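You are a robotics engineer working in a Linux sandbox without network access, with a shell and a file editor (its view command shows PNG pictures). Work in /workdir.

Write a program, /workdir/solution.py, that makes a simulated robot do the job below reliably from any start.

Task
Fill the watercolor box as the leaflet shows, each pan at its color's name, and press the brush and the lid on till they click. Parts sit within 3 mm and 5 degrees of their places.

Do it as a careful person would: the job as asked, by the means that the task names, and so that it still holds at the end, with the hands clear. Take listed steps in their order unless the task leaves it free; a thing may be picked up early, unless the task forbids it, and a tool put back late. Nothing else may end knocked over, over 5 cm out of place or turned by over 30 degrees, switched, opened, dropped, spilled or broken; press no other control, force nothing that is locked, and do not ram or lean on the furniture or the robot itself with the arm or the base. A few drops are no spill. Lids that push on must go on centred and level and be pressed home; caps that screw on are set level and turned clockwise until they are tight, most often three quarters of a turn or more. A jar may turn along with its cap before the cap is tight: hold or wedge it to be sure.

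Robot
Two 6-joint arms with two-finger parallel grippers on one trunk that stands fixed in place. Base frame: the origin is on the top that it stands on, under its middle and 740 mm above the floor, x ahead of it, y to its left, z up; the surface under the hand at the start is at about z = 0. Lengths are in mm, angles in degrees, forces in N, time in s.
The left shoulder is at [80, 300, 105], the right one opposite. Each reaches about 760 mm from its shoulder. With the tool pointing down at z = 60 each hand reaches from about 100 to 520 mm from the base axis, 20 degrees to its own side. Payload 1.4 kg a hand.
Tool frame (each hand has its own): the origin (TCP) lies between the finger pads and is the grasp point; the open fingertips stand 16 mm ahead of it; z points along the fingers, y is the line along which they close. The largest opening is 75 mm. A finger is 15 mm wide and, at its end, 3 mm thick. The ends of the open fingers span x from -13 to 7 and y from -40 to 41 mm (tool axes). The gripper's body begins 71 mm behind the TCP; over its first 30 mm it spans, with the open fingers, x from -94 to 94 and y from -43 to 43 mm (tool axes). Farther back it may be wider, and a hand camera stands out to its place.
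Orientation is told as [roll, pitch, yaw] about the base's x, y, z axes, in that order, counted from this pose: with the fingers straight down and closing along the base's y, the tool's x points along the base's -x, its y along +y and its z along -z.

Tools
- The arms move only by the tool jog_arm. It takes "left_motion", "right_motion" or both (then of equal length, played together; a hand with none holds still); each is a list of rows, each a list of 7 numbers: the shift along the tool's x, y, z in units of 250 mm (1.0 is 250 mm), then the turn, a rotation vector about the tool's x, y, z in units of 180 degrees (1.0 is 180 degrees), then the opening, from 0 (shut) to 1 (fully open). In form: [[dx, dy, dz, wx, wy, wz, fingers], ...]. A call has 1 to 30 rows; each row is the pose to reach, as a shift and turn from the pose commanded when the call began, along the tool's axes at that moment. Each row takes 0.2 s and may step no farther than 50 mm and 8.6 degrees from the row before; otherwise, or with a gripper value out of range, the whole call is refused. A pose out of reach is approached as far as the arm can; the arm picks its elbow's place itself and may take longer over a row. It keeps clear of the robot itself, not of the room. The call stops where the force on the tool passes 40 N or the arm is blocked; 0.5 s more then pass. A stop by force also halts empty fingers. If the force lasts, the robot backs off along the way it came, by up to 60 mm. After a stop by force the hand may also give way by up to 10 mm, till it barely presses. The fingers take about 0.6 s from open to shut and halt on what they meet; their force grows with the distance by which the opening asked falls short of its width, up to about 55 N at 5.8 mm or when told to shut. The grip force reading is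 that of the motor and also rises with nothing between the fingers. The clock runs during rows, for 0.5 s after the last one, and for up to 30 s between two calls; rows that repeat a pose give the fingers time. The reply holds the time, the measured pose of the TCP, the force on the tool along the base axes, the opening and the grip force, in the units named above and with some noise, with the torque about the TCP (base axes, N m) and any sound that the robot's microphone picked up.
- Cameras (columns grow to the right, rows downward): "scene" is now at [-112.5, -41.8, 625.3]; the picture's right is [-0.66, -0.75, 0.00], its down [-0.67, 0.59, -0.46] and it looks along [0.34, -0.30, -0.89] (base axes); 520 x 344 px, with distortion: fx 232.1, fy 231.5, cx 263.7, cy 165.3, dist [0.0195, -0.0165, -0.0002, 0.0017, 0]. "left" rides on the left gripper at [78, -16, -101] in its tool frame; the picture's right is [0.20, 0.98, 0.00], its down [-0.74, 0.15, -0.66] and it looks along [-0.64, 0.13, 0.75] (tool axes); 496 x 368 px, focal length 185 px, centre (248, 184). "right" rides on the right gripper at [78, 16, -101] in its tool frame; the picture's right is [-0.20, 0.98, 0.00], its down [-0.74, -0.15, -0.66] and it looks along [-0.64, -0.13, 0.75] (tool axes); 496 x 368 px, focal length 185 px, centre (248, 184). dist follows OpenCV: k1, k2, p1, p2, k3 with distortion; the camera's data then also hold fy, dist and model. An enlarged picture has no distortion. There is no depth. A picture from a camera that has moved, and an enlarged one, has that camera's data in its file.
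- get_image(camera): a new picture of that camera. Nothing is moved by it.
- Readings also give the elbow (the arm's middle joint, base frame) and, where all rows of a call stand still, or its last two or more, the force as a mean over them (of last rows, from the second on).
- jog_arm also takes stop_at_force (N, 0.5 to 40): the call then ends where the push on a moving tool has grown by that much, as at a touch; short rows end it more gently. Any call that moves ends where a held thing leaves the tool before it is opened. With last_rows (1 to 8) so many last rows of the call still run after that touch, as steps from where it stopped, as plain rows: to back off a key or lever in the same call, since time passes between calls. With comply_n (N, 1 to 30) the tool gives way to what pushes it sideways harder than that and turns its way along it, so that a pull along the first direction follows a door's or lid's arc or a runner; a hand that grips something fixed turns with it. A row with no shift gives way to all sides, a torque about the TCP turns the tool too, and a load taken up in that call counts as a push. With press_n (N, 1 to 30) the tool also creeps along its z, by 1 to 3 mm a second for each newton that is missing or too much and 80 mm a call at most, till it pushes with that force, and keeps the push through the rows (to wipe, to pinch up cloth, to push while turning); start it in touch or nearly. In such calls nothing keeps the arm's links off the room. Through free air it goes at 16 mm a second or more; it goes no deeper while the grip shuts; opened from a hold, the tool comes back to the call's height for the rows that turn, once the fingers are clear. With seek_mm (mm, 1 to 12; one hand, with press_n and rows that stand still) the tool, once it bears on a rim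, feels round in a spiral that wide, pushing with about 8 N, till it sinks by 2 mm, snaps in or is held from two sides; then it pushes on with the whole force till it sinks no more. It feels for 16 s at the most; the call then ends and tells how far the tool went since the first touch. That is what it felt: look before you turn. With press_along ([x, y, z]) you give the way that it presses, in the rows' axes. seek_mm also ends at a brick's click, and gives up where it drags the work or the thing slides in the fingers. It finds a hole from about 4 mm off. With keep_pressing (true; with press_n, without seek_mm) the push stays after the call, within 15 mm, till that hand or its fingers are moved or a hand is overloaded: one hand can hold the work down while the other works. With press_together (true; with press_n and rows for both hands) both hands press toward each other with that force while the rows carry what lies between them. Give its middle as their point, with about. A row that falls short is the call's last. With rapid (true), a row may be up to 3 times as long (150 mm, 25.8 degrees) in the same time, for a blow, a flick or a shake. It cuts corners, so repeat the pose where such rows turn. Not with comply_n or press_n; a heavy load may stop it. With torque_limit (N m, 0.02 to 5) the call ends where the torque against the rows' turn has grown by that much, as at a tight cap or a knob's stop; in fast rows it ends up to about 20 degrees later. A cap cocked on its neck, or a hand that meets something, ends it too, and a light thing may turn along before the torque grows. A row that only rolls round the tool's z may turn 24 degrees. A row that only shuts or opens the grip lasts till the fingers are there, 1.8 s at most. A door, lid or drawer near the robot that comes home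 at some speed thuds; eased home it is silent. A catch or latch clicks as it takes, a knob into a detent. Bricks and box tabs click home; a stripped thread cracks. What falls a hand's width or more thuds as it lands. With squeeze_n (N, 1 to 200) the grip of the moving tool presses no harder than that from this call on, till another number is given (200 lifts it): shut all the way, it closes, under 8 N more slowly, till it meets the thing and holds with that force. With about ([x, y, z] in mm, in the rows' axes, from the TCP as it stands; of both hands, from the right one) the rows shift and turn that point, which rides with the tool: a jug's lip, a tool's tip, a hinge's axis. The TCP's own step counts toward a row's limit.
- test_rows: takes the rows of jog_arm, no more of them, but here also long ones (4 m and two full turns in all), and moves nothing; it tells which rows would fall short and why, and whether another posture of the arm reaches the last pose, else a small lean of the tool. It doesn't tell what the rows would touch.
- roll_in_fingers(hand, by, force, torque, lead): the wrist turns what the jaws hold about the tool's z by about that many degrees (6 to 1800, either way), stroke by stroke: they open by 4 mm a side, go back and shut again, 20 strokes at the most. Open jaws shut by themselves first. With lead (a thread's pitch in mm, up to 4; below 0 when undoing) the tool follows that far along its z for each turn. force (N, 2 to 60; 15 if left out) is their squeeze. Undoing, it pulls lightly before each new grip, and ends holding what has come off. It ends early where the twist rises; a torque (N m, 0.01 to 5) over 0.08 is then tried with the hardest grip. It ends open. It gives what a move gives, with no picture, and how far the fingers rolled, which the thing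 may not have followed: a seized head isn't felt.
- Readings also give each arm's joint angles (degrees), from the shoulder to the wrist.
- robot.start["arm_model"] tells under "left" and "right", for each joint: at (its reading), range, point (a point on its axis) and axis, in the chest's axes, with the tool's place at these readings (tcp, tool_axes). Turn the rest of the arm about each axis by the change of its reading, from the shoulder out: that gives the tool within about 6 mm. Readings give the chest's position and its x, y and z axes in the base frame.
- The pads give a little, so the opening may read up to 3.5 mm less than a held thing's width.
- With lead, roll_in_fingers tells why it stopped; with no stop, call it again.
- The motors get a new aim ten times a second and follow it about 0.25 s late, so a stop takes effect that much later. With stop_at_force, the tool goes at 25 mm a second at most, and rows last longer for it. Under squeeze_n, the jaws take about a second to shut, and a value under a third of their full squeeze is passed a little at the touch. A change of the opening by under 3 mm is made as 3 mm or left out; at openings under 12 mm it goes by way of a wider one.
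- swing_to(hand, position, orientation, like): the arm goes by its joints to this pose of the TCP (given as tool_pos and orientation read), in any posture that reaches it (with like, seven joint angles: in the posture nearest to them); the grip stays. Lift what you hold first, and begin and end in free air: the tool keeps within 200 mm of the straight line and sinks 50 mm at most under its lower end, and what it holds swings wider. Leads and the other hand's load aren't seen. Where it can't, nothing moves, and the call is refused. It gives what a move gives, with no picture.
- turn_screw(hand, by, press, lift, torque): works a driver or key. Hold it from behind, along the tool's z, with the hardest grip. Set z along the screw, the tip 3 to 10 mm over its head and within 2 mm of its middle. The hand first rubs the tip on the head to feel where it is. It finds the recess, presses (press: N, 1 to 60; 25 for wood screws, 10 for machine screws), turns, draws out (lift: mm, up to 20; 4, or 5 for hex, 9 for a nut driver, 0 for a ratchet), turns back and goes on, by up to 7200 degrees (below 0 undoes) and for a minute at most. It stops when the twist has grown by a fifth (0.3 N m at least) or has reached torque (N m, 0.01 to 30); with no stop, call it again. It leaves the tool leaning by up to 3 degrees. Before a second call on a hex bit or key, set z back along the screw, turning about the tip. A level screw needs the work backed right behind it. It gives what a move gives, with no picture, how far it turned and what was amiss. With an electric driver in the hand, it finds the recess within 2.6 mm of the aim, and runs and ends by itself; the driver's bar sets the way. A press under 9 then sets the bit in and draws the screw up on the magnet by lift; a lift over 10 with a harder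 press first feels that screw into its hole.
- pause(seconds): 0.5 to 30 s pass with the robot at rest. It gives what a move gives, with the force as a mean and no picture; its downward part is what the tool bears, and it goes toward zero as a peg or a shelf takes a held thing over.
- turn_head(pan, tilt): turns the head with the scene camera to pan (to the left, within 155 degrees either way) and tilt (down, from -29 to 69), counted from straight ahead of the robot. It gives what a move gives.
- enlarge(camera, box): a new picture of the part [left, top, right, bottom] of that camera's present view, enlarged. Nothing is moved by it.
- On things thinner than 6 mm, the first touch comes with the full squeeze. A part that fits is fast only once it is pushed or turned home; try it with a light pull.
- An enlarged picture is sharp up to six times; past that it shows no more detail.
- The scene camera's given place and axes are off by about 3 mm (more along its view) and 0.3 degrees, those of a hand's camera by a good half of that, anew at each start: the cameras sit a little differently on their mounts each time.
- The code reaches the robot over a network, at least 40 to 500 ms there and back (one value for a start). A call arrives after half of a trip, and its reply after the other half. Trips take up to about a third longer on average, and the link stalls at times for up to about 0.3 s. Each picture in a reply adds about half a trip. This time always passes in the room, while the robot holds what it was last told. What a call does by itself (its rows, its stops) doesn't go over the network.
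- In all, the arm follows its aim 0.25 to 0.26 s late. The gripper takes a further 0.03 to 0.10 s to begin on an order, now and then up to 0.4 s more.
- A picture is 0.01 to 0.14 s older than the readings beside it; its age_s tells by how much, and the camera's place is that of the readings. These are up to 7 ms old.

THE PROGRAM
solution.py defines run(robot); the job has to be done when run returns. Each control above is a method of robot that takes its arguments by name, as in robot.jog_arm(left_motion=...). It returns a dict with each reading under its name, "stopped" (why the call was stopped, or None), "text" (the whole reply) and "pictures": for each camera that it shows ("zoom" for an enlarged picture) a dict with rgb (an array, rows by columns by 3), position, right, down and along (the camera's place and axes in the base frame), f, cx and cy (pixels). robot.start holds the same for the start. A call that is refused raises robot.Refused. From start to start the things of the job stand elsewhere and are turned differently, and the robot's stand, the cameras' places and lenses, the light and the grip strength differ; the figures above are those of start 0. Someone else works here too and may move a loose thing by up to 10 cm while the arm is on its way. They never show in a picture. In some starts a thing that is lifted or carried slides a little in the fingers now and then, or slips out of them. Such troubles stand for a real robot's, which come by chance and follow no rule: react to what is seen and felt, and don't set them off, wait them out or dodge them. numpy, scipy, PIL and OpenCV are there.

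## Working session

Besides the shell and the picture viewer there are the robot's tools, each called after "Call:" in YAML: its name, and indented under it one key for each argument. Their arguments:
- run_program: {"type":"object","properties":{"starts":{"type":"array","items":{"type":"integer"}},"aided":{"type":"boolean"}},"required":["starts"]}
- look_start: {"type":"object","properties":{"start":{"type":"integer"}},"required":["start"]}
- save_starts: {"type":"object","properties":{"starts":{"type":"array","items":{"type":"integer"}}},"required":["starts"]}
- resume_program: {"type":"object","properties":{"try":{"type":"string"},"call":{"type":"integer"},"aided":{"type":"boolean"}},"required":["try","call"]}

Start 0 reads:
t: 0.0
left_tool_pos: [399.0, 297.9, 125.9]
left_orientation: [-0.1, -0.2, 0.1]
left_ft_force: [0.3, 0.1, 0.0]
left_torque: [0.01, 0.0, -0.02]
left_width: 75.1
left_grip_force: 0.1
left_joint angles: [0.2, 24.8, 0.0, 74.0, 81.0, 89.9, 0.3]
left_elbow: [191.1, 299.1, 345.0]
right_tool_pos: [398.8, -298.2, 130.8]
right_orientation: [0.1, -0.3, -0.2]
right_ft_force: [-0.1, 0.8, -0.1]
right_torque: [-0.02, -0.03, 0.0]
right_width: 75.1
right_grip_force: 0.2
right_joint angles: [0.2, 24.8, 0.0, 72.9, 82.0, 89.9, 0.4]
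right_elbow: [191.0, -300.0, 345.1]
chest position: [0.0, 0.1, 105.0]
chest axes: [[1.0, 0.0, 0.0], [0.0, 1.0, 0.0], [0.0, 0.0, 1.0]]
head pan, tilt: [-41.4, 62.9]
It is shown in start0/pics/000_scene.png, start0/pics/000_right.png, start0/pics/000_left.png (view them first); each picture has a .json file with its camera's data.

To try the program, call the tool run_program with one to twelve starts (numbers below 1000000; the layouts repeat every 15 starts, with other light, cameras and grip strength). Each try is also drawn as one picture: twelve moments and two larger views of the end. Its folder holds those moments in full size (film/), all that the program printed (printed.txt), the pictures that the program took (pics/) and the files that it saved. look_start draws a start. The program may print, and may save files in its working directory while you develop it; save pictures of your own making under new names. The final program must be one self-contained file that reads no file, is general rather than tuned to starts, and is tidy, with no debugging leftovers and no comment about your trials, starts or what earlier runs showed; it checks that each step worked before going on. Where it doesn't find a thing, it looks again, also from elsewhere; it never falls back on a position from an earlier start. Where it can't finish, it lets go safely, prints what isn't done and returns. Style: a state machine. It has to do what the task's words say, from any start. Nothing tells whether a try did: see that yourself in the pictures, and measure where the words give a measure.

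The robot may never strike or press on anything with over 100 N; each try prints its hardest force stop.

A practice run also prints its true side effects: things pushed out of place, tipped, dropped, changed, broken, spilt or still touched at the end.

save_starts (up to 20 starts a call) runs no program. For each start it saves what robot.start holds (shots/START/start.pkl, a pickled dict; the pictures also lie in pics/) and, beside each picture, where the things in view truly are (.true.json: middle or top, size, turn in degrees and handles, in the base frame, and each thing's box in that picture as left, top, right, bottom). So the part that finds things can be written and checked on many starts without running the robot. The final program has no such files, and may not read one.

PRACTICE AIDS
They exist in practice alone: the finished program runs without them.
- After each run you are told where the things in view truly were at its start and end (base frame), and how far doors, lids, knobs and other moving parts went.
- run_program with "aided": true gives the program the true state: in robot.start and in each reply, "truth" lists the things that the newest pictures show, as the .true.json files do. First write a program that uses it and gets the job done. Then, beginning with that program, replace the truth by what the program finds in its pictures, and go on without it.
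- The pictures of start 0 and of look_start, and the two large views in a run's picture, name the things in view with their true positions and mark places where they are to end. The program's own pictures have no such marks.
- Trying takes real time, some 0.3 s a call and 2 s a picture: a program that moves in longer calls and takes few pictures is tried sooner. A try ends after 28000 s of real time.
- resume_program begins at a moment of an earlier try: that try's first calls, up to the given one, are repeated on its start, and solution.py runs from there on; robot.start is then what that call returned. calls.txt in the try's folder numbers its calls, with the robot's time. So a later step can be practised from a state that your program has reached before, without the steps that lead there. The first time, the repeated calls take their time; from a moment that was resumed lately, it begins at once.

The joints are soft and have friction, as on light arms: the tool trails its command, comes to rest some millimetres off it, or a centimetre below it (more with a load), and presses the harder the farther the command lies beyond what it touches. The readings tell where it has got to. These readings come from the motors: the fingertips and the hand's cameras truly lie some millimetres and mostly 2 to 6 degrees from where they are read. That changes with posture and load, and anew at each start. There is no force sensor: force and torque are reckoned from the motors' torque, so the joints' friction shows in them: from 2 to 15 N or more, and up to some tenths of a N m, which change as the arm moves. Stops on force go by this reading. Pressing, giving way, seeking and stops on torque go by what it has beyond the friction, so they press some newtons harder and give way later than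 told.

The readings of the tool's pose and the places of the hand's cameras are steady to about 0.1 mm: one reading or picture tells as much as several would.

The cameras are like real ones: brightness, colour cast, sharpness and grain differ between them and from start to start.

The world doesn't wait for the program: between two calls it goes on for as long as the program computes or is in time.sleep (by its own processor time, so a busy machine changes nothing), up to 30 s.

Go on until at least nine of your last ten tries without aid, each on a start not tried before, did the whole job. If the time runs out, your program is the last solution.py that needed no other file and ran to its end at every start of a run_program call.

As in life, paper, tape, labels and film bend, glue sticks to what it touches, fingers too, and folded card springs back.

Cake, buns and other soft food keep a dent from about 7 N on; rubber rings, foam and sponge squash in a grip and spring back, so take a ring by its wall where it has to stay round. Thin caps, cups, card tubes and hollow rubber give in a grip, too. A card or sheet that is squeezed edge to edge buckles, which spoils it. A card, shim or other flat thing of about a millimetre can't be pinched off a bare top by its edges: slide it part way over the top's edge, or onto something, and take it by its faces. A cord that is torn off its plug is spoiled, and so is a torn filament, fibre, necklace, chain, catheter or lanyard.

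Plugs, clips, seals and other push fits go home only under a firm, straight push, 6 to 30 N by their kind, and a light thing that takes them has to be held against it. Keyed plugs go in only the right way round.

```bash
cd /workdir; ls -laR . | head -50; cat start0/pics/*.json; nproc; free -g; python3 -V; pip list 2>/dev/null
```

```text
.:
total 16
drwxr-xr-x  4 agent agent 4096 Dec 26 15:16 .
drwxr-xr-x 22 root  root  4096 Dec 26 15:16 ..
drwxr-xr-x  2 agent agent 4096 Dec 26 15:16 pics
drwxr-xr-x  3 agent agent 4096 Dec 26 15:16 start0

./pics:
total 8
drwxr-xr-x 2 agent agent 4096 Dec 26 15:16 .
drwxr-xr-x 4 agent agent 4096 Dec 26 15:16 ..

./start0:
total 12
drwxr-xr-x 3 agent agent 4096 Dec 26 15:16 .
drwxr-xr-x 4 agent agent 4096 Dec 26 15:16 ..
drwxr-xr-x 2 agent agent 4096 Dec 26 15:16 pics

./start0/pics:
total 824
drwxr-xr-x 2 agent agent   4096 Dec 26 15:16 .
drwxr-xr-x 3 agent agent   4096 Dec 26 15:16 ..
-rw-r--r-- 1 agent agent    195 Jan  1  1970 000_left.json
-rw-r--r-- 1 agent agent 249314 Jan  1  1970 000_left.png
-rw-r--r-- 1 agent agent    195 Jan  1  1970 000_right.json
-rw-r--r-- 1 agent agent 292362 Jan  1  1970 000_right.png
-rw-r--r-- 1 agent agent    271 Jan  1  1970 000_scene.json
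-rw-r--r-- 1 agent agent 274848 Jan  1  1970 000_scene.png
{"position": [321.8, 281.9, 226.5], "right": [-0.2052, 0.9787, -0.002], "down": [0.7365, 0.1557, 0.6584], "along": [0.6447, 0.1335, -0.7528], "f": 184.6, "cx": 248.0, "cy": 184.0, "age_s": 0.023}{"position": [320.2, -281.7, 230.9], "right": [0.2067, 0.9784, 0.003], "down": [0.735, -0.1572, 0.6596], "along": [0.6458, -0.1341, -0.7516], "f": 184.6, "cx": 248.0, "cy": 184.0, "age_s": 0.047}{"position": [-112.5, -41.8, 625.3], "right": [-0.6608, -0.7505, 0.0], "down": [-0.668, 0.5881, -0.456], "along": [0.3422, -0.3013, -0.89], "f": 232.1, "cx": 263.7, "cy": 165.3, "fy": 231.5, "dist": [0.0195, -0.0165, -0.0002, 0.0017, 0], "model": "radial", "age_s": 0.02}2
               total        used        free      shared  buff/cache   available
Mem:               3           0           3           0           0           3
Swap:              0           0           0
Python 3.13.15
```

View /workdir/start0/pics/000_scene.png

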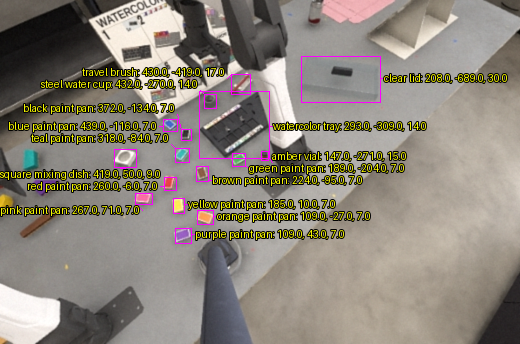

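View /workdir/start0/pics/000_right.png

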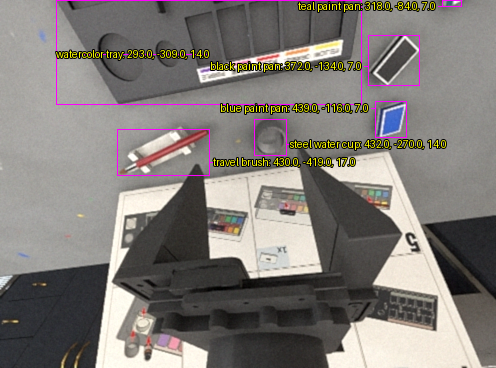

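View /workdir/start0/pics/000_left.png

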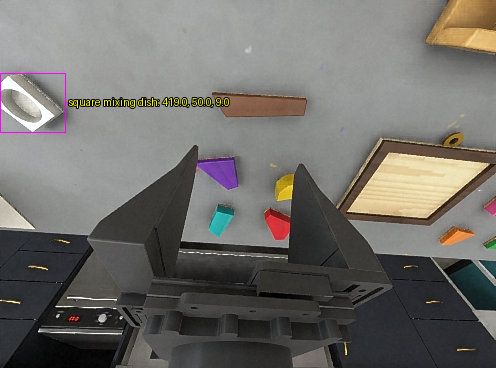

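Call:
save_starts:
  starts: [0,1,2,3,4,5,6,7,8,9,10,11,12,13,14]

```text
shots/0: start.pkl, pics/000_scene.true.json, pics/000_right.true.json, pics/000_left.true.json
shots/1: start.pkl, pics/000_scene.true.json, pics/000_right.true.json, pics/000_left.true.json
shots/2: start.pkl, pics/000_scene.true.json, pics/000_right.true.json, pics/000_left.true.json
shots/3: start.pkl, pics/000_scene.true.json, pics/000_right.true.json, pics/000_left.true.json
shots/4: start.pkl, pics/000_scene.true.json, pics/000_right.true.json, pics/000_left.true.json
shots/5: start.pkl, pics/000_scene.true.json, pics/000_right.true.json, pics/000_left.true.json
shots/6: start.pkl, pics/000_scene.true.json, pics/000_right.true.json, pics/000_left.true.json
shots/7: start.pkl, pics/000_scene.true.json, pics/000_right.true.json, pics/000_left.true.json
shots/8: start.pkl, pics/000_scene.true.json, pics/000_right.true.json, pics/000_left.true.json
shots/9: start.pkl, pics/000_scene.true.json, pics/000_right.true.json, pics/000_left.true.json
shots/10: start.pkl, pics/000_scene.true.json, pics/000_right.true.json, pics/000_left.true.json
shots/11: start.pkl, pics/000_scene.true.json, pics/000_right.true.json, pics/000_left.true.json
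shots/12: start.pkl, pics/000_scene.true.json, pics/000_right.true.json, pics/000_left.true.json
shots/13: start.pkl, pics/000_scene.true.json, pics/000_right.true.json, pics/000_left.true.json
shots/14: start.pkl, pics/000_scene.true.json, pics/000_right.true.json, pics/000_left.true.json
```

Call:
look_start:
  start: 1

```text
t: 0.0
left_tool_pos: [398.8, 297.6, 131.1]
left_orientation: [-0.2, -0.1, 0.1]
left_ft_force: [-0.4, 0.0, 0.4]
left_torque: [0.0, 0.0, 0.0]
left_width: 74.9
left_grip_force: 0.0
left_joint angles: [0.2, 24.9, 0.0, 72.6, 82.3, 89.8, 0.4]
left_elbow: [190.9, 298.9, 344.0]
right_tool_pos: [398.2, -298.0, 130.9]
right_orientation: [0.1, 0.0, 0.0]
right_ft_force: [-0.9, -0.4, 0.3]
right_torque: [0.0, 0.01, 0.0]
right_width: 74.9
right_grip_force: 0.0
right_joint angles: [0.2, 25.0, 0.0, 72.7, 82.3, 89.9, 0.2]
right_elbow: [191.0, -299.1, 344.0]
chest position: [0.0, 0.0, 105.1]
chest axes: [[1.0, 0.0, 0.0], [0.0, 1.0, 0.0], [0.0, 0.0, 1.0]]
head pan, tilt: [24.0, 56.2]
pictures: runs/002_start1/pics/000_scene.png, runs/002_start1/pics/000_right.png, runs/002_start1/pics/000_left.png
```

```bash
cd /workdir; ls -R shots/0 runs; cat shots/0/pics/000_scene.true.json; echo; python3 -c "
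import pickle
d=pickle.load(open('shots/0/start.pkl','rb'))
for k,v in d.items():
    if k=='pictures':
        for c,p in v.items(): print(c,{a:(b if a!='rgb' else b.shape) for a,b in p.items()})
    else: print(repr(k),':',v)
"; python3 -c "import cv2,scipy,numpy,PIL;print(cv2.__version__,scipy.__version__,numpy.__version__,PIL.__version__)"; python3 -c "import matplotlib"; fc-list | head
```

```text
runs:
002_start1

runs/002_start1:
pics

runs/002_start1/pics:
000_left.json
000_left.png
000_right.json
000_right.png
000_scene.json
000_scene.png

shots/0:
pics
start.pkl

shots/0/pics:
000_left.json
000_left.png
000_left.true.json
000_right.json
000_right.png
000_right.true.json
000_scene.json
000_scene.png
000_scene.true.json
{"time_s": 0.0, "things": [{"name": "watercolor tray", "centre": [293.0, -309.0, 14.0], "size": [262.0, 142.0, 28.0], "yaw": -90.0, "tilt": 0, "foot_top_z": [0.0, 28.0], "box": [199, 91, 269, 158]}, {"name": "yellow paint pan", "centre": [185.0, 10.0, 7.0], "size": [24.0, 36.0, 14.0], "yaw": -116.0, "tilt": 0, "foot_top_z": [0.0, 14.0], "box": [173, 198, 184, 213]}, {"name": "orange paint pan", "centre": [109.0, -27.0, 7.0], "size": [24.0, 36.0, 14.0], "yaw": -58.0, "tilt": 0, "foot_top_z": [0.0, 14.0], "box": [197, 210, 213, 224]}, {"name": "red paint pan", "centre": [260.0, -6.0, 7.0], "size": [24.0, 36.0, 14.0], "yaw": 47.0, "tilt": 0, "foot_top_z": [0.0, 14.0], "box": [164, 177, 176, 190]}, {"name": "pink paint pan", "centre": [267.0, 71.0, 7.0], "size": [24.0, 36.0, 14.0], "yaw": 133.0, "tilt": 0, "foot_top_z": [0.0, 14.0], "box": [135, 193, 152, 204]}, {"name": "purple paint pan", "centre": [109.0, 43.0, 7.0], "size": [24.0, 36.0, 14.0], "yaw": 160.0, "tilt": 0, "foot_top_z": [0.0, 14.0], "box": [175, 228, 191, 243]}, {"name": "blue paint pan",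 "centre": [439.0, -116.0, 7.0], "size": [24.0, 36.0, 14.0], "yaw": -81.0, "tilt": 0, "foot_top_z": [0.0, 14.0], "box": [163, 119, 177, 131]}, {"name": "teal paint pan", "centre": [318.0, -84.0, 7.0], "size": [24.0, 36.0, 14.0], "yaw": -160.0, "tilt": 0, "foot_top_z": [0.0, 14.0], "box": [175, 148, 189, 162]}, {"name": "green paint pan", "centre": [189.0, -204.0, 7.0], "size": [24.0, 36.0, 14.0], "yaw": 171.0, "tilt": 0, "foot_top_z": [0.0, 14.0], "box": [232, 153, 245, 166]}, {"name": "brown paint pan", "centre": [224.0, -95.0, 7.0], "size": [24.0, 36.0, 14.0], "yaw": 74.0, "tilt": 0, "foot_top_z": [0.0, 14.0], "box": [196, 166, 208, 181]}, {"name": "black paint pan", "centre": [372.0, -134.0, 7.0], "size": [24.0, 36.0, 14.0], "yaw": -128.0, "tilt": 0, "foot_top_z": [0.0, 14.0], "box": [181, 129, 191, 140]}, {"name": "amber vial", "centre": [147.0, -271.0, 15.0], "size": [20.0, 20.0, 30.0], "yaw": 74.0, "tilt": 0, "foot_top_z": [0.0, 30.0], "box": [261, 151, 268, 160]}, {"name": "steel water cup", "centre": [432.0, -270.0, 14.0], "size": [38.0, 38.0, 28.0], "yaw": -76.0, "tilt": 0, "foot_top_z": [0.0, 28.0], "box": [204, 94, 216, 108]}, {"name": "square mixing dish", "centre": [419.0, 50.0, 9.0], "size": [44.0, 44.0, 18.0], "yaw": -57.0, "tilt": 0, "foot_top_z": [0.0, 18.0], "box": [114, 149, 136, 167]}, {"name": "travel brush", "centre": [430.0, -419.0, 17.0], "size": [150.0, 10.0, 10.0], "yaw": -75.0, "tilt": 0, "foot_top_z": [12.0, 22.0], "box": [231, 74, 250, 94]}, {"name": "clear lid", "centre": [208.0, -689.0, 30.0], "size": [261.0, 141.0, 60.0], "yaw": 37.0, "tilt": 0, "foot_top_z": [0.0, 60.0], "box": [301, 56, 380, 102]}]}
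'stopped' : None
'text' : t: 0.0
left_tool_pos: [399.0, 297.9, 125.9]
left_orientation: [-0.1, -0.2, 0.1]
left_ft_force: [0.3, 0.1, 0.0]
left_torque: [0.01, 0.0, -0.02]
left_width: 75.1
left_grip_force: 0.1
left_joint angles: [0.2, 24.8, 0.0, 74.0, 81.0, 89.9, 0.3]
left_elbow: [191.1, 299.1, 345.0]
right_tool_pos: [398.8, -298.2, 130.8]
right_orientation: [0.1, -0.3, -0.2]
right_ft_force: [-0.1, 0.8, -0.1]
right_torque: [-0.02, -0.03, 0.0]
right_width: 75.1
right_grip_force: 0.2
right_joint angles: [0.2, 24.8, 0.0, 72.9, 82.0, 89.9, 0.4]
right_elbow: [191.0, -300.0, 345.1]
chest position: [0.0, 0.1, 105.0]
chest axes: [[1.0, 0.0, 0.0], [0.0, 1.0, 0.0], [0.0, 0.0, 1.0]]
head pan, tilt: [-41.4, 62.9]
't' : 0.0
'left_tool_pos' : [399.0, 297.9, 125.9]
'left_orientation' : [-0.1, -0.2, 0.1]
'left_ft_force' : [0.3, 0.1, 0.0]
'left_torque' : [0.01, 0.0, -0.02]
'left_width' : 75.1
'left_grip_force' : 0.1
'left_joint angles' : [0.2, 24.8, 0.0, 74.0, 81.0, 89.9, 0.3]
'left_elbow' : [191.1, 299.1, 345.0]
'right_tool_pos' : [398.8, -298.2, 130.8]
'right_orientation' : [0.1, -0.3, -0.2]
'right_ft_force' : [-0.1, 0.8, -0.1]
'right_torque' : [-0.02, -0.03, 0.0]
'right_width' : 75.1
'right_grip_force' : 0.2
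'right_joint angles' : [0.2, 24.8, 0.0, 72.9, 82.0, 89.9, 0.4]
'right_elbow' : [191.0, -300.0, 345.1]
'chest position' : [0.0, 0.1, 105.0]
'chest axes' : [[1.0, 0.0, 0.0], [0.0, 1.0, 0.0], [0.0, 0.0, 1.0]]
'head pan, tilt' : [-41.4, 62.9]
scene {'position': array([-112.5,  -41.8,  625.3]), 'right': array([-0.6608, -0.7505,  0.    ]), 'down': array([-0.668 ,  0.5881, -0.456 ]), 'along': array([ 0.3422, -0.3013, -0.89  ]), 'f': 232.1, 'cx': 263.7, 'cy': 165.3, 'fy': 231.5, 'dist': array([ 0.0195, -0.0165, -0.0002,  0.0017,  0.    ]), 'model': 'radial', 'age_s': 0.02, 'rgb': (344, 520, 3)}
right {'position': array([ 320.2, -281.7,  230.9]), 'right': array([0.2067, 0.9784, 0.003 ]), 'down': array([ 0.735 , -0.1572,  0.6596]), 'along': array([ 0.6458, -0.1341, -0.7516]), 'f': 184.6, 'cx': 248.0, 'cy': 184.0, 'age_s': 0.047, 'rgb': (368, 496, 3)}
left {'position': array([321.8, 281.9, 226.5]), 'right': array([-0.2052,  0.9787, -0.002 ]), 'down': array([0.7365, 0.1557, 0.6584]), 'along': array([ 0.6447,  0.1335, -0.7528]), 'f': 184.6, 'cx': 248.0, 'cy': 184.0, 'age_s': 0.023, 'rgb': (368, 496, 3)}
'arm_model' : {'left': {'at': [0.24, 24.83, 0.0, 73.98, 81.04, 89.88, 0.35], 'range': [[-148.0, 173.0], [-88.0, 118.0], [0.0, 0.0], [2.0, 175.0], [-88.0, 88.0], [2.0, 178.0], [-118.0, 118.0]], 'point': [[60.0, 300.0, -40.9], [80.0, 299.9, 0.0], [80.0, 299.9, 0.0], [190.8, 299.4, 239.6], [442.1, 298.4, 261.4], [481.8, 298.2, 187.5], [442.4, 298.3, 152.1]], 'axis': [[0.0, 0.0, -1.0], [0.0042, 1.0, 0.0], [0.0, 0.0, 0.0], [0.0042, 1.0, 0.0], [0.0042, 1.0, 0.0], [1.0, -0.0042, 0.0027], [-0.0027, 0.0022, 1.0]], 'slides': [False, False, False, False, False, False, False], 'tcp': [398.8, 297.9, 21.0], 'tool_axes': [[-1.0, -0.0018, -0.0027], [-0.0018, 1.0, -0.0022], [0.0027, -0.0022, -1.0]]},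 'right': {'at': [0.2, 24.83, 0.0, 72.89, 82.02, 89.91, 0.45], 'range': [[-148.0, 173.0], [-88.0, 118.0], [0.0, 0.0], [2.0, 175.0], [-88.0, 88.0], [2.0, 178.0], [-118.0, 118.0]], 'point': [[60.0, -300.0, -40.9], [80.0, -299.9, 0.0], [80.0, -299.9, 0.0], [190.9, -299.5, 239.6], [441.7, -298.6, 266.2], [481.5, -298.5, 192.4], [442.2, -298.6, 156.9]], 'axis': [[0.0, 0.0, 1.0], [-0.0036, 1.0, 0.0], [0.0, 0.0, 0.0], [-0.0036, 1.0, 0.0], [-0.0036, 1.0, 0.0], [-1.0, -0.0036, -0.0045], [0.0045, 0.0017, -1.0]], 'slides': [False, False, False, False, False, False, False], 'tcp': [398.8, -298.2, 25.7], 'tool_axes': [[-1.0, 0.0043, -0.0045], [0.0042, 1.0, 0.0017], [0.0045, 0.0017, -1.0]]}}
4.12.0 1.16.1 2.3.5 12.3.0Traceback (most recent call last):
  File "<string>", line 1, in <module>
    import matplotlib
ModuleNotFoundError: No module named 'matplotlib'
bash: fc-list: command not found
```

View /workdir/runs/002_start1/pics/000_scene.png

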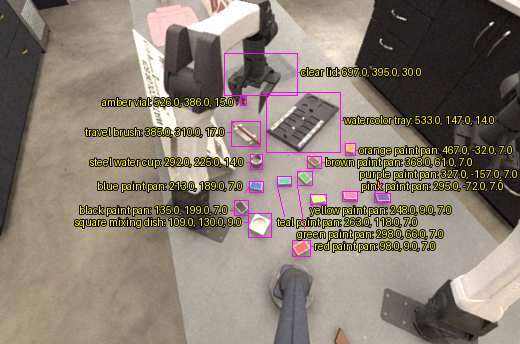

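```bash
cd /workdir; python3 -c "
import json,pickle
for s in range(15):
    th={}
    for c in ['scene','left','right']:
        for t in json.load(open(f'shots/{s}/pics/000_{c}.true.json'))['things']:
            th[t['name']]=t
    d=pickle.load(open(f'shots/{s}/start.pkl','rb'))
    print('==',s,d['head pan, tilt'],d['pictures']['scene']['position'],d['left_tool_pos'],d['right_tool_pos'])
    for n,t in th.items(): print('  ',n,t['centre'],t['size'],t['yaw'],t['tilt'], {k:v for k,v in t.items() if k not in ('name','centre','size','yaw','tilt','foot_top_z','box')} or '')
"
python3 -c "
import pickle,cv2,numpy as np
ims=[]
for s in range(15):
    d=pickle.load(open(f'shots/{s}/start.pkl','rb'))
    im=d['pictures']['scene']['rgb'][:,:,::-1].copy()
    cv2.putText(im,str(s),(5,25),0,0.8,(0,0,255),2)
    ims.append(im)
ims.append(ims[0]*0)
for k in range(4):
    a=ims[4*k:4*k+4]
    m=np.vstack([np.hstack(a[:2]),np.hstack(a[2:])])
    cv2.imwrite(f'pics/m{k}.png',cv2.resize(m,None,fx=1.7,fy=1.7,interpolation=cv2.INTER_CUBIC))
"
```

```text
== 0 [-41.4, 62.9] [-112.5  -41.8  625.3] [399.0, 297.9, 125.9] [398.8, -298.2, 130.8]
   watercolor tray [293.0, -309.0, 14.0] [262.0, 142.0, 28.0] -90.0 0 
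   yellow paint pan [185.0, 10.0, 7.0] [24.0, 36.0, 14.0] -116.0 0 
   orange paint pan [109.0, -27.0, 7.0] [24.0, 36.0, 14.0] -58.0 0 
   red paint pan [260.0, -6.0, 7.0] [24.0, 36.0, 14.0] 47.0 0 
   pink paint pan [267.0, 71.0, 7.0] [24.0, 36.0, 14.0] 133.0 0 
   purple paint pan [109.0, 43.0, 7.0] [24.0, 36.0, 14.0] 160.0 0 
   blue paint pan [439.0, -116.0, 7.0] [24.0, 36.0, 14.0] -81.0 0 
   teal paint pan [318.0, -84.0, 7.0] [24.0, 36.0, 14.0] -160.0 0 
   green paint pan [189.0, -204.0, 7.0] [24.0, 36.0, 14.0] 171.0 0 
   brown paint pan [224.0, -95.0, 7.0] [24.0, 36.0, 14.0] 74.0 0 
   black paint pan [372.0, -134.0, 7.0] [24.0, 36.0, 14.0] -128.0 0 
   amber vial [147.0, -271.0, 15.0] [20.0, 20.0, 30.0] 74.0 0 
   steel water cup [432.0, -270.0, 14.0] [38.0, 38.0, 28.0] -76.0 0 
   square mixing dish [419.0, 50.0, 9.0] [44.0, 44.0, 18.0] -57.0 0 
   travel brush [430.0, -419.0, 17.0] [150.0, 10.0, 10.0] -75.0 0 
   clear lid [208.0, -689.0, 30.0] [261.0, 141.0, 60.0] 37.0 0 
== 1 [24.0, 56.2] [-95.3  28.8 633.1] [398.8, 297.6, 131.1] [398.2, -298.0, 130.9]
   watercolor tray [533.0, 147.0, 14.0] [262.0, 142.0, 28.0] -15.0 0 
   yellow paint pan [248.0, 9.0, 7.0] [24.0, 36.0, 14.0] 32.0 0 
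   orange paint pan [467.0, -32.0, 7.0] [24.0, 36.0, 14.0] 101.0 0 
   red paint pan [98.0, 9.0, 7.0] [24.0, 36.0, 14.0] 53.0 0 
   pink paint pan [295.0, -72.0, 7.0] [24.0, 36.0, 14.0] -159.0 0 
   purple paint pan [327.0, -157.0, 7.0] [24.0, 36.0, 14.0] 27.0 0 
   blue paint pan [213.0, 189.0, 7.0] [24.0, 36.0, 14.0] 10.0 0 
   teal paint pan [263.0, 118.0, 7.0] [24.0, 36.0, 14.0] 28.0 0 
   green paint pan [298.0, 66.0, 7.0] [24.0, 36.0, 14.0] -28.0 0 
   brown paint pan [368.0, 61.0, 7.0] [24.0, 36.0, 14.0] 154.0 0 
   black paint pan [135.0, 199.0, 7.0] [24.0, 36.0, 14.0] -26.0 0 
   amber vial [526.0, 386.0, 15.0] [20.0, 20.0, 30.0] 61.0 0 
   steel water cup [292.0, 225.0, 14.0] [38.0, 38.0, 28.0] -165.0 0 
   square mixing dish [109.0, 130.0, 9.0] [44.0, 44.0, 18.0] -3.0 0 
   travel brush [385.0, 310.0, 17.0] [150.0, 10.0, 10.0] 68.0 0 
   clear lid [697.0, 395.0, 30.0] [261.0, 141.0, 60.0] 143.0 0 
== 2 [3.2, 55.1] [-86.7   4.1 632.5] [293.3, 377.0, 131.3] [397.2, -297.9, 131.2]
   watercolor tray [485.0, -132.0, 14.0] [262.0, 142.0, 28.0] -109.0 0 
   yellow paint pan [235.0, -24.0, 7.0] [24.0, 36.0, 14.0] -7.0 0 
   orange paint pan [328.0, -46.0, 7.0] [24.0, 36.0, 14.0] 171.0 0 
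   red paint pan [123.0, -8.0, 7.0] [24.0, 36.0, 14.0] -13.0 0 
   pink paint pan [208.0, 88.0, 7.0] [24.0, 36.0, 14.0] 2.0 0 
   purple paint pan [89.0, -90.0, 7.0] [24.0, 36.0, 14.0] -86.0 0 
   blue paint pan [436.0, 77.0, 7.0] [24.0, 36.0, 14.0] -9.0 0 
   teal paint pan [338.0, 113.0, 7.0] [24.0, 36.0, 14.0] -14.0 0 
   green paint pan [338.0, 41.0, 7.0] [24.0, 36.0, 14.0] -179.0 0 
   brown paint pan [282.0, -152.0, 7.0] [24.0, 36.0, 14.0] -16.0 0 
   black paint pan [183.0, -22.0, 7.0] [24.0, 36.0, 14.0] -10.0 0 
   amber vial [199.0, 209.0, 15.0] [20.0, 20.0, 30.0] -163.0 0 
   steel water cup [435.0, 134.0, 14.0] [38.0, 38.0, 28.0] 83.0 0 
   square mixing dish [250.0, 278.0, 9.0] [44.0, 44.0, 18.0] 98.0 0 
   travel brush [566.0, 114.0, 17.0] [150.0, 10.0, 10.0] 23.0 0 
   clear lid [796.0, -121.0, 30.0] [261.0, 141.0, 60.0] 50.0 0 
== 3 [-27.2, 64.9] [-105.9  -27.8  623.1] [399.7, 297.5, 115.2] [398.6, -298.1, 131.0]
   watercolor tray [239.0, -251.0, 14.0] [262.0, 142.0, 28.0] -84.0 0 
   yellow paint pan [277.0, 25.0, 7.0] [24.0, 36.0, 14.0] -158.0 0 
   orange paint pan [199.0, -62.0, 7.0] [24.0, 36.0, 14.0] 176.0 0 
   red paint pan [385.0, 115.0, 7.0] [24.0, 36.0, 14.0] 82.0 0 
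   pink paint pan [109.0, 100.0, 7.0] [24.0, 36.0, 14.0] -164.0 0 
   purple paint pan [171.0, 134.0, 7.0] [24.0, 36.0, 14.0] -14.0 0 
   blue paint pan [435.0, -63.0, 7.0] [24.0, 36.0, 14.0] -100.0 0 
   teal paint pan [336.0, -9.0, 7.0] [24.0, 36.0, 14.0] -88.0 0 
   green paint pan [267.0, -58.0, 7.0] [24.0, 36.0, 14.0] -100.0 0 
   brown paint pan [38.0, -114.0, 7.0] [24.0, 36.0, 14.0] 83.0 0 
   black paint pan [420.0, 2.0, 7.0] [24.0, 36.0, 14.0] 151.0 0 
   amber vial [92.0, -52.0, 15.0] [20.0, 20.0, 30.0] -75.0 0 
   steel water cup [414.0, -133.0, 14.0] [38.0, 38.0, 28.0] 164.0 0 
   square mixing dish [483.0, 35.0, 9.0] [44.0, 44.0, 18.0] 108.0 0 
   travel brush [404.0, -401.0, 17.0] [150.0, 10.0, 10.0] -84.0 0 
   clear lid [253.0, -592.0, 30.0] [261.0, 141.0, 60.0] 90.0 0 
== 4 [-14.6, 59.0] [-94.5 -17.1 629.7] [292.3, 376.7, 124.8] [398.5, -298.5, 124.5]
   watercolor tray [503.0, -43.0, 14.0] [262.0, 142.0, 28.0] 3.0 0 
   yellow paint pan [261.0, 21.0, 7.0] [24.0, 36.0, 14.0] 17.0 0 
   orange paint pan [255.0, -67.0, 7.0] [24.0, 36.0, 14.0] -18.0 0 
   red paint pan [92.0, 121.0, 7.0] [24.0, 36.0, 14.0] -107.0 0 
   pink paint pan [166.0, 50.0, 7.0] [24.0, 36.0, 14.0] 99.0 0 
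   purple paint pan [213.0, -175.0, 7.0] [24.0, 36.0, 14.0] 117.0 0 
   blue paint pan [377.0, 112.0, 7.0] [24.0, 36.0, 14.0] -41.0 0 
   teal paint pan [298.0, 92.0, 7.0] [24.0, 36.0, 14.0] 89.0 0 
   green paint pan [321.0, -53.0, 7.0] [24.0, 36.0, 14.0] -34.0 0 
   brown paint pan [334.0, -215.0, 7.0] [24.0, 36.0, 14.0] -112.0 0 
   black paint pan [316.0, 41.0, 7.0] [24.0, 36.0, 14.0] -18.0 0 
   amber vial [285.0, 137.0, 15.0] [20.0, 20.0, 30.0] 15.0 0 
   steel water cup [420.0, -163.0, 14.0] [38.0, 38.0, 28.0] -75.0 0 
   square mixing dish [105.0, -48.0, 9.0] [44.0, 44.0, 18.0] 77.0 0 
   travel brush [605.0, 118.0, 17.0] [150.0, 10.0, 10.0] -29.0 0 
   clear lid [785.0, -20.0, 30.0] [261.0, 141.0, 60.0] 83.0 0 
== 5 [7.7, 62.7] [-96.8   8.6 625.2] [187.4, 626.3, 111.9] [397.6, -298.1, 131.0]
   watercolor tray [211.0, 64.0, 14.0] [262.0, 142.0, 28.0] -158.0 0 
   yellow paint pan [339.0, 223.0, 7.0] [24.0, 36.0, 14.0] -7.0 0 
   orange paint pan [218.0, 371.0, 7.0] [24.0, 36.0, 14.0] 156.0 0 
   red paint pan [308.0, 387.0, 7.0] [24.0, 36.0, 14.0] 105.0 0 
   pink paint pan [261.0, 457.0, 7.0] [24.0, 36.0, 14.0] 29.0 0 
   blue paint pan [316.0, 323.0, 7.0] [24.0, 36.0, 14.0] -86.0 0 
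   teal paint pan [423.0, 301.0, 7.0] [24.0, 36.0, 14.0] 67.0 0 
   green paint pan [270.0, 261.0, 7.0] [24.0, 36.0, 14.0] -51.0 0 
   brown paint pan [127.0, 225.0, 7.0] [24.0, 36.0, 14.0] -71.0 0 
   black paint pan [413.0, 368.0, 7.0] [24.0, 36.0, 14.0] -86.0 0 
   amber vial [468.0, 375.0, 15.0] [20.0, 20.0, 30.0] 102.0 0 
   steel water cup [377.0, 487.0, 14.0] [38.0, 38.0, 28.0] 119.0 0 
   square mixing dish [437.0, 168.0, 9.0] [44.0, 44.0, 18.0] -157.0 0 
   travel brush [449.0, 35.0, 17.0] [150.0, 10.0, 10.0] -92.0 0 
   clear lid [255.0, -251.0, 30.0] [261.0, 141.0, 60.0] 86.0 0 
   wine can [510.0, -475.0, 48.0] [53.0, 53.0, 95.0] 90.0 0 
== 6 [-13.1, 53.5] [-88.3 -16.8 636.5] [379.9, 407.6, 132.4] [398.7, -298.0, 131.2]
   watercolor tray [508.0, -145.0, 14.0] [262.0, 142.0, 28.0] 74.0 0 
   yellow paint pan [254.0, 7.0, 7.0] [24.0, 36.0, 14.0] -137.0 0 
   orange paint pan [243.0, -83.0, 7.0] [24.0, 36.0, 14.0] -20.0 0 
   red paint pan [167.0, 90.0, 7.0] [24.0, 36.0, 14.0] 95.0 0 
   pink paint pan [92.0, 24.0, 7.0] [24.0, 36.0, 14.0] 81.0 0 
   purple paint pan [242.0, -137.0, 7.0] [24.0, 36.0, 14.0] 76.0 0 
   blue paint pan [343.0, 133.0, 7.0] [24.0, 36.0, 14.0] -59.0 0 
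   teal paint pan [340.0, 66.0, 7.0] [24.0, 36.0, 14.0] -6.0 0 
   green paint pan [346.0, -34.0, 7.0] [24.0, 36.0, 14.0] -20.0 0 
   brown paint pan [317.0, -138.0, 7.0] [24.0, 36.0, 14.0] -63.0 0 
   black paint pan [193.0, 17.0, 7.0] [24.0, 36.0, 14.0] 10.0 0 
   amber vial [182.0, -144.0, 15.0] [20.0, 20.0, 30.0] -66.0 0 
   steel water cup [409.0, 110.0, 14.0] [38.0, 38.0, 28.0] -33.0 0 
   square mixing dish [239.0, 149.0, 9.0] [44.0, 44.0, 18.0] 10.0 0 
   travel brush [534.0, 63.0, 17.0] [150.0, 10.0, 10.0] 1.0 0 
   clear lid [785.0, -134.0, 30.0] [261.0, 141.0, 60.0] -142.0 0 
== 7 [10.2, 53.1] [-87.2  13.1 637. ] [293.0, 376.9, 132.5] [397.2, -297.7, 131.7]
   watercolor tray [523.0, -121.0, 14.0] [262.0, 142.0, 28.0] 143.0 0 
   yellow paint pan [376.0, 64.0, 7.0] [24.0, 36.0, 14.0] 63.0 0 
   orange paint pan [234.0, -151.0, 7.0] [24.0, 36.0, 14.0] -157.0 0 
   red paint pan [167.0, 48.0, 7.0] [24.0, 36.0, 14.0] -19.0 0 
   pink paint pan [103.0, -20.0, 7.0] [24.0, 36.0, 14.0] -11.0 0 
   purple paint pan [179.0, -262.0, 7.0] [24.0, 36.0, 14.0] -75.0 0 
   blue paint pan [347.0, 121.0, 7.0] [24.0, 36.0, 14.0] 167.0 0 
   teal paint pan [219.0, 57.0, 7.0] [24.0, 36.0, 14.0] -28.0 0 
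   green paint pan [313.0, 46.0, 7.0] [24.0, 36.0, 14.0] -6.0 0 
   brown paint pan [341.0, -29.0, 7.0] [24.0, 36.0, 14.0] 95.0 0 
   black paint pan [208.0, -20.0, 7.0] [24.0, 36.0, 14.0] -34.0 0 
   amber vial [273.0, -14.0, 15.0] [20.0, 20.0, 30.0] -178.0 0 
   steel water cup [464.0, 87.0, 14.0] [38.0, 38.0, 28.0] 91.0 0 
   square mixing dish [267.0, 239.0, 9.0] [44.0, 44.0, 18.0] -10.0 0 
   travel brush [576.0, 102.0, 17.0] [150.0, 10.0, 10.0] -30.0 0 
   clear lid [776.0, 21.0, 30.0] [261.0, 141.0, 60.0] 86.0 0 
== 8 [-17.7, 57.7] [-94.  -21.  631.3] [397.8, 297.9, 131.3] [397.8, -298.5, 130.6]
   watercolor tray [284.0, -302.0, 14.0] [262.0, 142.0, 28.0] -91.0 0 
   yellow paint pan [282.0, -38.0, 7.0] [24.0, 36.0, 14.0] -173.0 0 
   orange paint pan [116.0, -61.0, 7.0] [24.0, 36.0, 14.0] -113.0 0 
   red paint pan [384.0, 5.0, 7.0] [24.0, 36.0, 14.0] 74.0 0 
   pink paint pan [342.0, 120.0, 7.0] [24.0, 36.0, 14.0] 10.0 0 
   purple paint pan [227.0, 53.0, 7.0] [24.0, 36.0, 14.0] -161.0 0 
   blue paint pan [444.0, -85.0, 7.0] [24.0, 36.0, 14.0] -96.0 0 
   teal paint pan [374.0, -101.0, 7.0] [24.0, 36.0, 14.0] -77.0 0 
   green paint pan [279.0, -131.0, 7.0] [24.0, 36.0, 14.0] -105.0 0 
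   brown paint pan [112.0, -154.0, 7.0] [24.0, 36.0, 14.0] 110.0 0 
   black paint pan [400.0, -162.0, 7.0] [24.0, 36.0, 14.0] -107.0 0 
   amber vial [326.0, -489.0, 15.0] [20.0, 20.0, 30.0] 83.0 0 
   steel water cup [458.0, 15.0, 14.0] [38.0, 38.0, 28.0] -119.0 0 
   square mixing dish [133.0, -243.0, 9.0] [44.0, 44.0, 18.0] -96.0 0 
   travel brush [444.0, -300.0, 17.0] [150.0, 10.0, 10.0] -91.0 0 
   clear lid [286.0, -628.0, 30.0] [261.0, 141.0, 60.0] -6.0 0 
== 9 [-29.3, 55.0] [-97.1 -35.3 634.7] [397.0, 297.8, 131.7] [397.0, -297.9, 131.0]
   watercolor tray [210.0, -241.0, 14.0] [262.0, 142.0, 28.0] -88.0 0 
   yellow paint pan [244.0, 15.0, 7.0] [24.0, 36.0, 14.0] -124.0 0 
   orange paint pan [169.0, 24.0, 7.0] [24.0, 36.0, 14.0] -56.0 0 
   red paint pan [435.0, 24.0, 7.0] [24.0, 36.0, 14.0] -122.0 0 
   pink paint pan [249.0, 74.0, 7.0] [24.0, 36.0, 14.0] -44.0 0 
   purple paint pan [145.0, 89.0, 7.0] [24.0, 36.0, 14.0] -150.0 0 
   blue paint pan [283.0, -70.0, 7.0] [24.0, 36.0, 14.0] -2.0 0 
   teal paint pan [351.0, -123.0, 7.0] [24.0, 36.0, 14.0] 132.0 0 
   green paint pan [215.0, -53.0, 7.0] [24.0, 36.0, 14.0] 173.0 0 
   brown paint pan [79.0, -165.0, 7.0] [24.0, 36.0, 14.0] -25.0 0 
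   black paint pan [332.0, -41.0, 7.0] [24.0, 36.0, 14.0] -67.0 0 
   amber vial [353.0, -325.0, 15.0] [20.0, 20.0, 30.0] 171.0 0 
   steel water cup [43.0, -94.0, 14.0] [38.0, 38.0, 28.0] 170.0 0 
   square mixing dish [251.0, 169.0, 9.0] [44.0, 44.0, 18.0] -1.0 0 
   travel brush [398.0, -221.0, 17.0] [150.0, 10.0, 10.0] -87.0 0 
   clear lid [309.0, -590.0, 30.0] [261.0, 141.0, 60.0] 179.0 0 
== 10 [-3.0, 57.2] [-90.3  -3.7 631.9] [379.3, 407.8, 131.6] [398.4, -298.1, 130.8]
   watercolor tray [457.0, -87.0, 14.0] [262.0, 142.0, 28.0] -108.0 0 
   yellow paint pan [191.0, -163.0, 7.0] [24.0, 36.0, 14.0] -118.0 0 
   orange paint pan [185.0, -268.0, 7.0] [24.0, 36.0, 14.0] 166.0 0 
   red paint pan [67.0, 121.0, 7.0] [24.0, 36.0, 14.0] 161.0 0 
   pink paint pan [79.0, -27.0, 7.0] [24.0, 36.0, 14.0] -107.0 0 
   purple paint pan [53.0, -152.0, 7.0] [24.0, 36.0, 14.0] -33.0 0 
   blue paint pan [301.0, 85.0, 7.0] [24.0, 36.0, 14.0] -42.0 0 
   teal paint pan [243.0, 144.0, 7.0] [24.0, 36.0, 14.0] 31.0 0 
   green paint pan [207.0, -6.0, 7.0] [24.0, 36.0, 14.0] -3.0 0 
   brown paint pan [279.0, -102.0, 7.0] [24.0, 36.0, 14.0] -76.0 0 
   black paint pan [122.0, 114.0, 7.0] [24.0, 36.0, 14.0] -152.0 0 
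   amber vial [358.0, 113.0, 15.0] [20.0, 20.0, 30.0] -35.0 0 
   steel water cup [271.0, -18.0, 14.0] [38.0, 38.0, 28.0] -121.0 0 
   square mixing dish [197.0, 232.0, 9.0] [44.0, 44.0, 18.0] 154.0 0 
   clear lid [752.0, 42.0, 30.0] [261.0, 141.0, 60.0] 7.0 0 
   leaflet [588.0, 252.0, 143.0] [420.0, 193.0, 265.0] 10.0 7 
== 11 [-33.7, 55.8] [-100.8  -39.5  633.6] [398.4, 297.9, 131.6] [397.6, -298.1, 130.9]
   watercolor tray [256.0, -292.0, 14.0] [262.0, 142.0, 28.0] -86.0 0 
   yellow paint pan [227.0, -57.0, 7.0] [24.0, 36.0, 14.0] 153.0 0 
   orange paint pan [82.0, -42.0, 7.0] [24.0, 36.0, 14.0] 38.0 0 
   red paint pan [400.0, 115.0, 7.0] [24.0, 36.0, 14.0] -55.0 0 
   pink paint pan [256.0, 31.0, 7.0] [24.0, 36.0, 14.0] 140.0 0 
   purple paint pan [129.0, 75.0, 7.0] [24.0, 36.0, 14.0] 88.0 0 
   blue paint pan [439.0, -167.0, 7.0] [24.0, 36.0, 14.0] -82.0 0 
   teal paint pan [377.0, -110.0, 7.0] [24.0, 36.0, 14.0] -92.0 0 
   green paint pan [315.0, -97.0, 7.0] [24.0, 36.0, 14.0] 73.0 0 
   brown paint pan [87.0, -144.0, 7.0] [24.0, 36.0, 14.0] 121.0 0 
   black paint pan [491.0, -84.0, 7.0] [24.0, 36.0, 14.0] -80.0 0 
   amber vial [173.0, -460.0, 15.0] [20.0, 20.0, 30.0] 103.0 0 
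   steel water cup [390.0, -296.0, 14.0] [38.0, 38.0, 28.0] -65.0 0 
   square mixing dish [434.0, -13.0, 9.0] [44.0, 44.0, 18.0] 170.0 0 
   travel brush [399.0, -409.0, 17.0] [150.0, 10.0, 10.0] -62.0 0 
   clear lid [161.0, -663.0, 30.0] [261.0, 141.0, 60.0] -24.0 0 
== 12 [-27.8, 53.8] [-95.2 -34.1 636.1] [398.4, 297.8, 128.3] [398.3, -298.2, 130.8]
   watercolor tray [274.0, -252.0, 14.0] [262.0, 142.0, 28.0] -93.0 0 
   yellow paint pan [249.0, 75.0, 7.0] [24.0, 36.0, 14.0] -119.0 0 
   orange paint pan [89.0, 44.0, 7.0] [24.0, 36.0, 14.0] 13.0 0 
   red paint pan [344.0, 92.0, 7.0] [24.0, 36.0, 14.0] -77.0 0 
   pink paint pan [210.0, 210.0, 7.0] [24.0, 36.0, 14.0] 99.0 0 
   purple paint pan [196.0, 117.0, 7.0] [24.0, 36.0, 14.0] -15.0 0 
   blue paint pan [443.0, -91.0, 7.0] [24.0, 36.0, 14.0] -7.0 0 
   teal paint pan [282.0, -71.0, 7.0] [24.0, 36.0, 14.0] -155.0 0 
   green paint pan [369.0, -58.0, 7.0] [24.0, 36.0, 14.0] -48.0 0 
   brown paint pan [152.0, 8.0, 7.0] [24.0, 36.0, 14.0] 172.0 0 
   black paint pan [301.0, 10.0, 7.0] [24.0, 36.0, 14.0] 116.0 0 
   amber vial [456.0, -342.0, 15.0] [20.0, 20.0, 30.0] -127.0 0 
   steel water cup [411.0, -183.0, 14.0] [38.0, 38.0, 28.0] 24.0 0 
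   square mixing dish [443.0, 195.0, 9.0] [44.0, 44.0, 18.0] -9.0 0 
   travel brush [388.0, -330.0, 17.0] [150.0, 10.0, 10.0] -90.0 0 
   clear lid [261.0, -568.0, 30.0] [261.0, 141.0, 60.0] 177.0 0 
== 13 [-29.9, 56.4] [-98.8 -35.2 632.9] [398.2, 298.2, 128.9] [398.5, -298.0, 130.6]
   watercolor tray [223.0, -343.0, 14.0] [262.0, 142.0, 28.0] 99.0 0 
   yellow paint pan [285.0, -143.0, 7.0] [24.0, 36.0, 14.0] -101.0 0 
   orange paint pan [123.0, 8.0, 7.0] [24.0, 36.0, 14.0] 72.0 0 
   red paint pan [380.0, 98.0, 7.0] [24.0, 36.0, 14.0] -22.0 0 
   pink paint pan [389.0, 33.0, 7.0] [24.0, 36.0, 14.0] 15.0 0 
   purple paint pan [270.0, 25.0, 7.0] [24.0, 36.0, 14.0] 6.0 0 
   blue paint pan [362.0, -78.0, 7.0] [24.0, 36.0, 14.0] -109.0 0 
   teal paint pan [405.0, -212.0, 7.0] [24.0, 36.0, 14.0] 32.0 0 
   green paint pan [293.0, -72.0, 7.0] [24.0, 36.0, 14.0] 80.0 0 
   brown paint pan [218.0, -71.0, 7.0] [24.0, 36.0, 14.0] -53.0 0 
   black paint pan [435.0, -128.0, 7.0] [24.0, 36.0, 14.0] 59.0 0 
   amber vial [571.0, -21.0, 15.0] [20.0, 20.0, 30.0] 174.0 0 
   steel water cup [141.0, -82.0, 14.0] [38.0, 38.0, 28.0] -33.0 0 
   square mixing dish [514.0, -54.0, 9.0] [44.0, 44.0, 18.0] 27.0 0 
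   travel brush [384.0, -419.0, 17.0] [150.0, 10.0, 10.0] -118.0 0 
   clear lid [331.0, -677.0, 30.0] [261.0, 141.0, 60.0] 178.0 0 
== 14 [-39.2, 59.7] [-108.1  -42.4  628.9] [398.5, 297.7, 131.0] [398.2, -298.3, 130.8]
   watercolor tray [276.0, -325.0, 14.0] [262.0, 142.0, 28.0] -97.0 0 
   yellow paint pan [244.0, -25.0, 7.0] [24.0, 36.0, 14.0] 89.0 0 
   orange paint pan [147.0, -43.0, 7.0] [24.0, 36.0, 14.0] 152.0 0 
   red paint pan [409.0, 19.0, 7.0] [24.0, 36.0, 14.0] 0.0 0 
   pink paint pan [357.0, 34.0, 7.0] [24.0, 36.0, 14.0] -94.0 0 
   purple paint pan [226.0, 53.0, 7.0] [24.0, 36.0, 14.0] 133.0 0 
   blue paint pan [405.0, -215.0, 7.0] [24.0, 36.0, 14.0] 176.0 0 
   teal paint pan [306.0, -49.0, 7.0] [24.0, 36.0, 14.0] -87.0 0 
   green paint pan [297.0, -141.0, 7.0] [24.0, 36.0, 14.0] -97.0 0 
   brown paint pan [214.0, -144.0, 7.0] [24.0, 36.0, 14.0] -172.0 0 
   black paint pan [437.0, -122.0, 7.0] [24.0, 36.0, 14.0] -104.0 0 
   amber vial [440.0, -441.0, 15.0] [20.0, 20.0, 30.0] 124.0 0 
   steel water cup [128.0, -163.0, 14.0] [38.0, 38.0, 28.0] -53.0 0 
   square mixing dish [441.0, -52.0, 9.0] [44.0, 44.0, 18.0] 68.0 0 
   travel brush [406.0, -336.0, 17.0] [150.0, 10.0, 10.0] -81.0 0 
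   clear lid [301.0, -596.0, 30.0] [261.0, 141.0, 60.0] -169.0 0 
```

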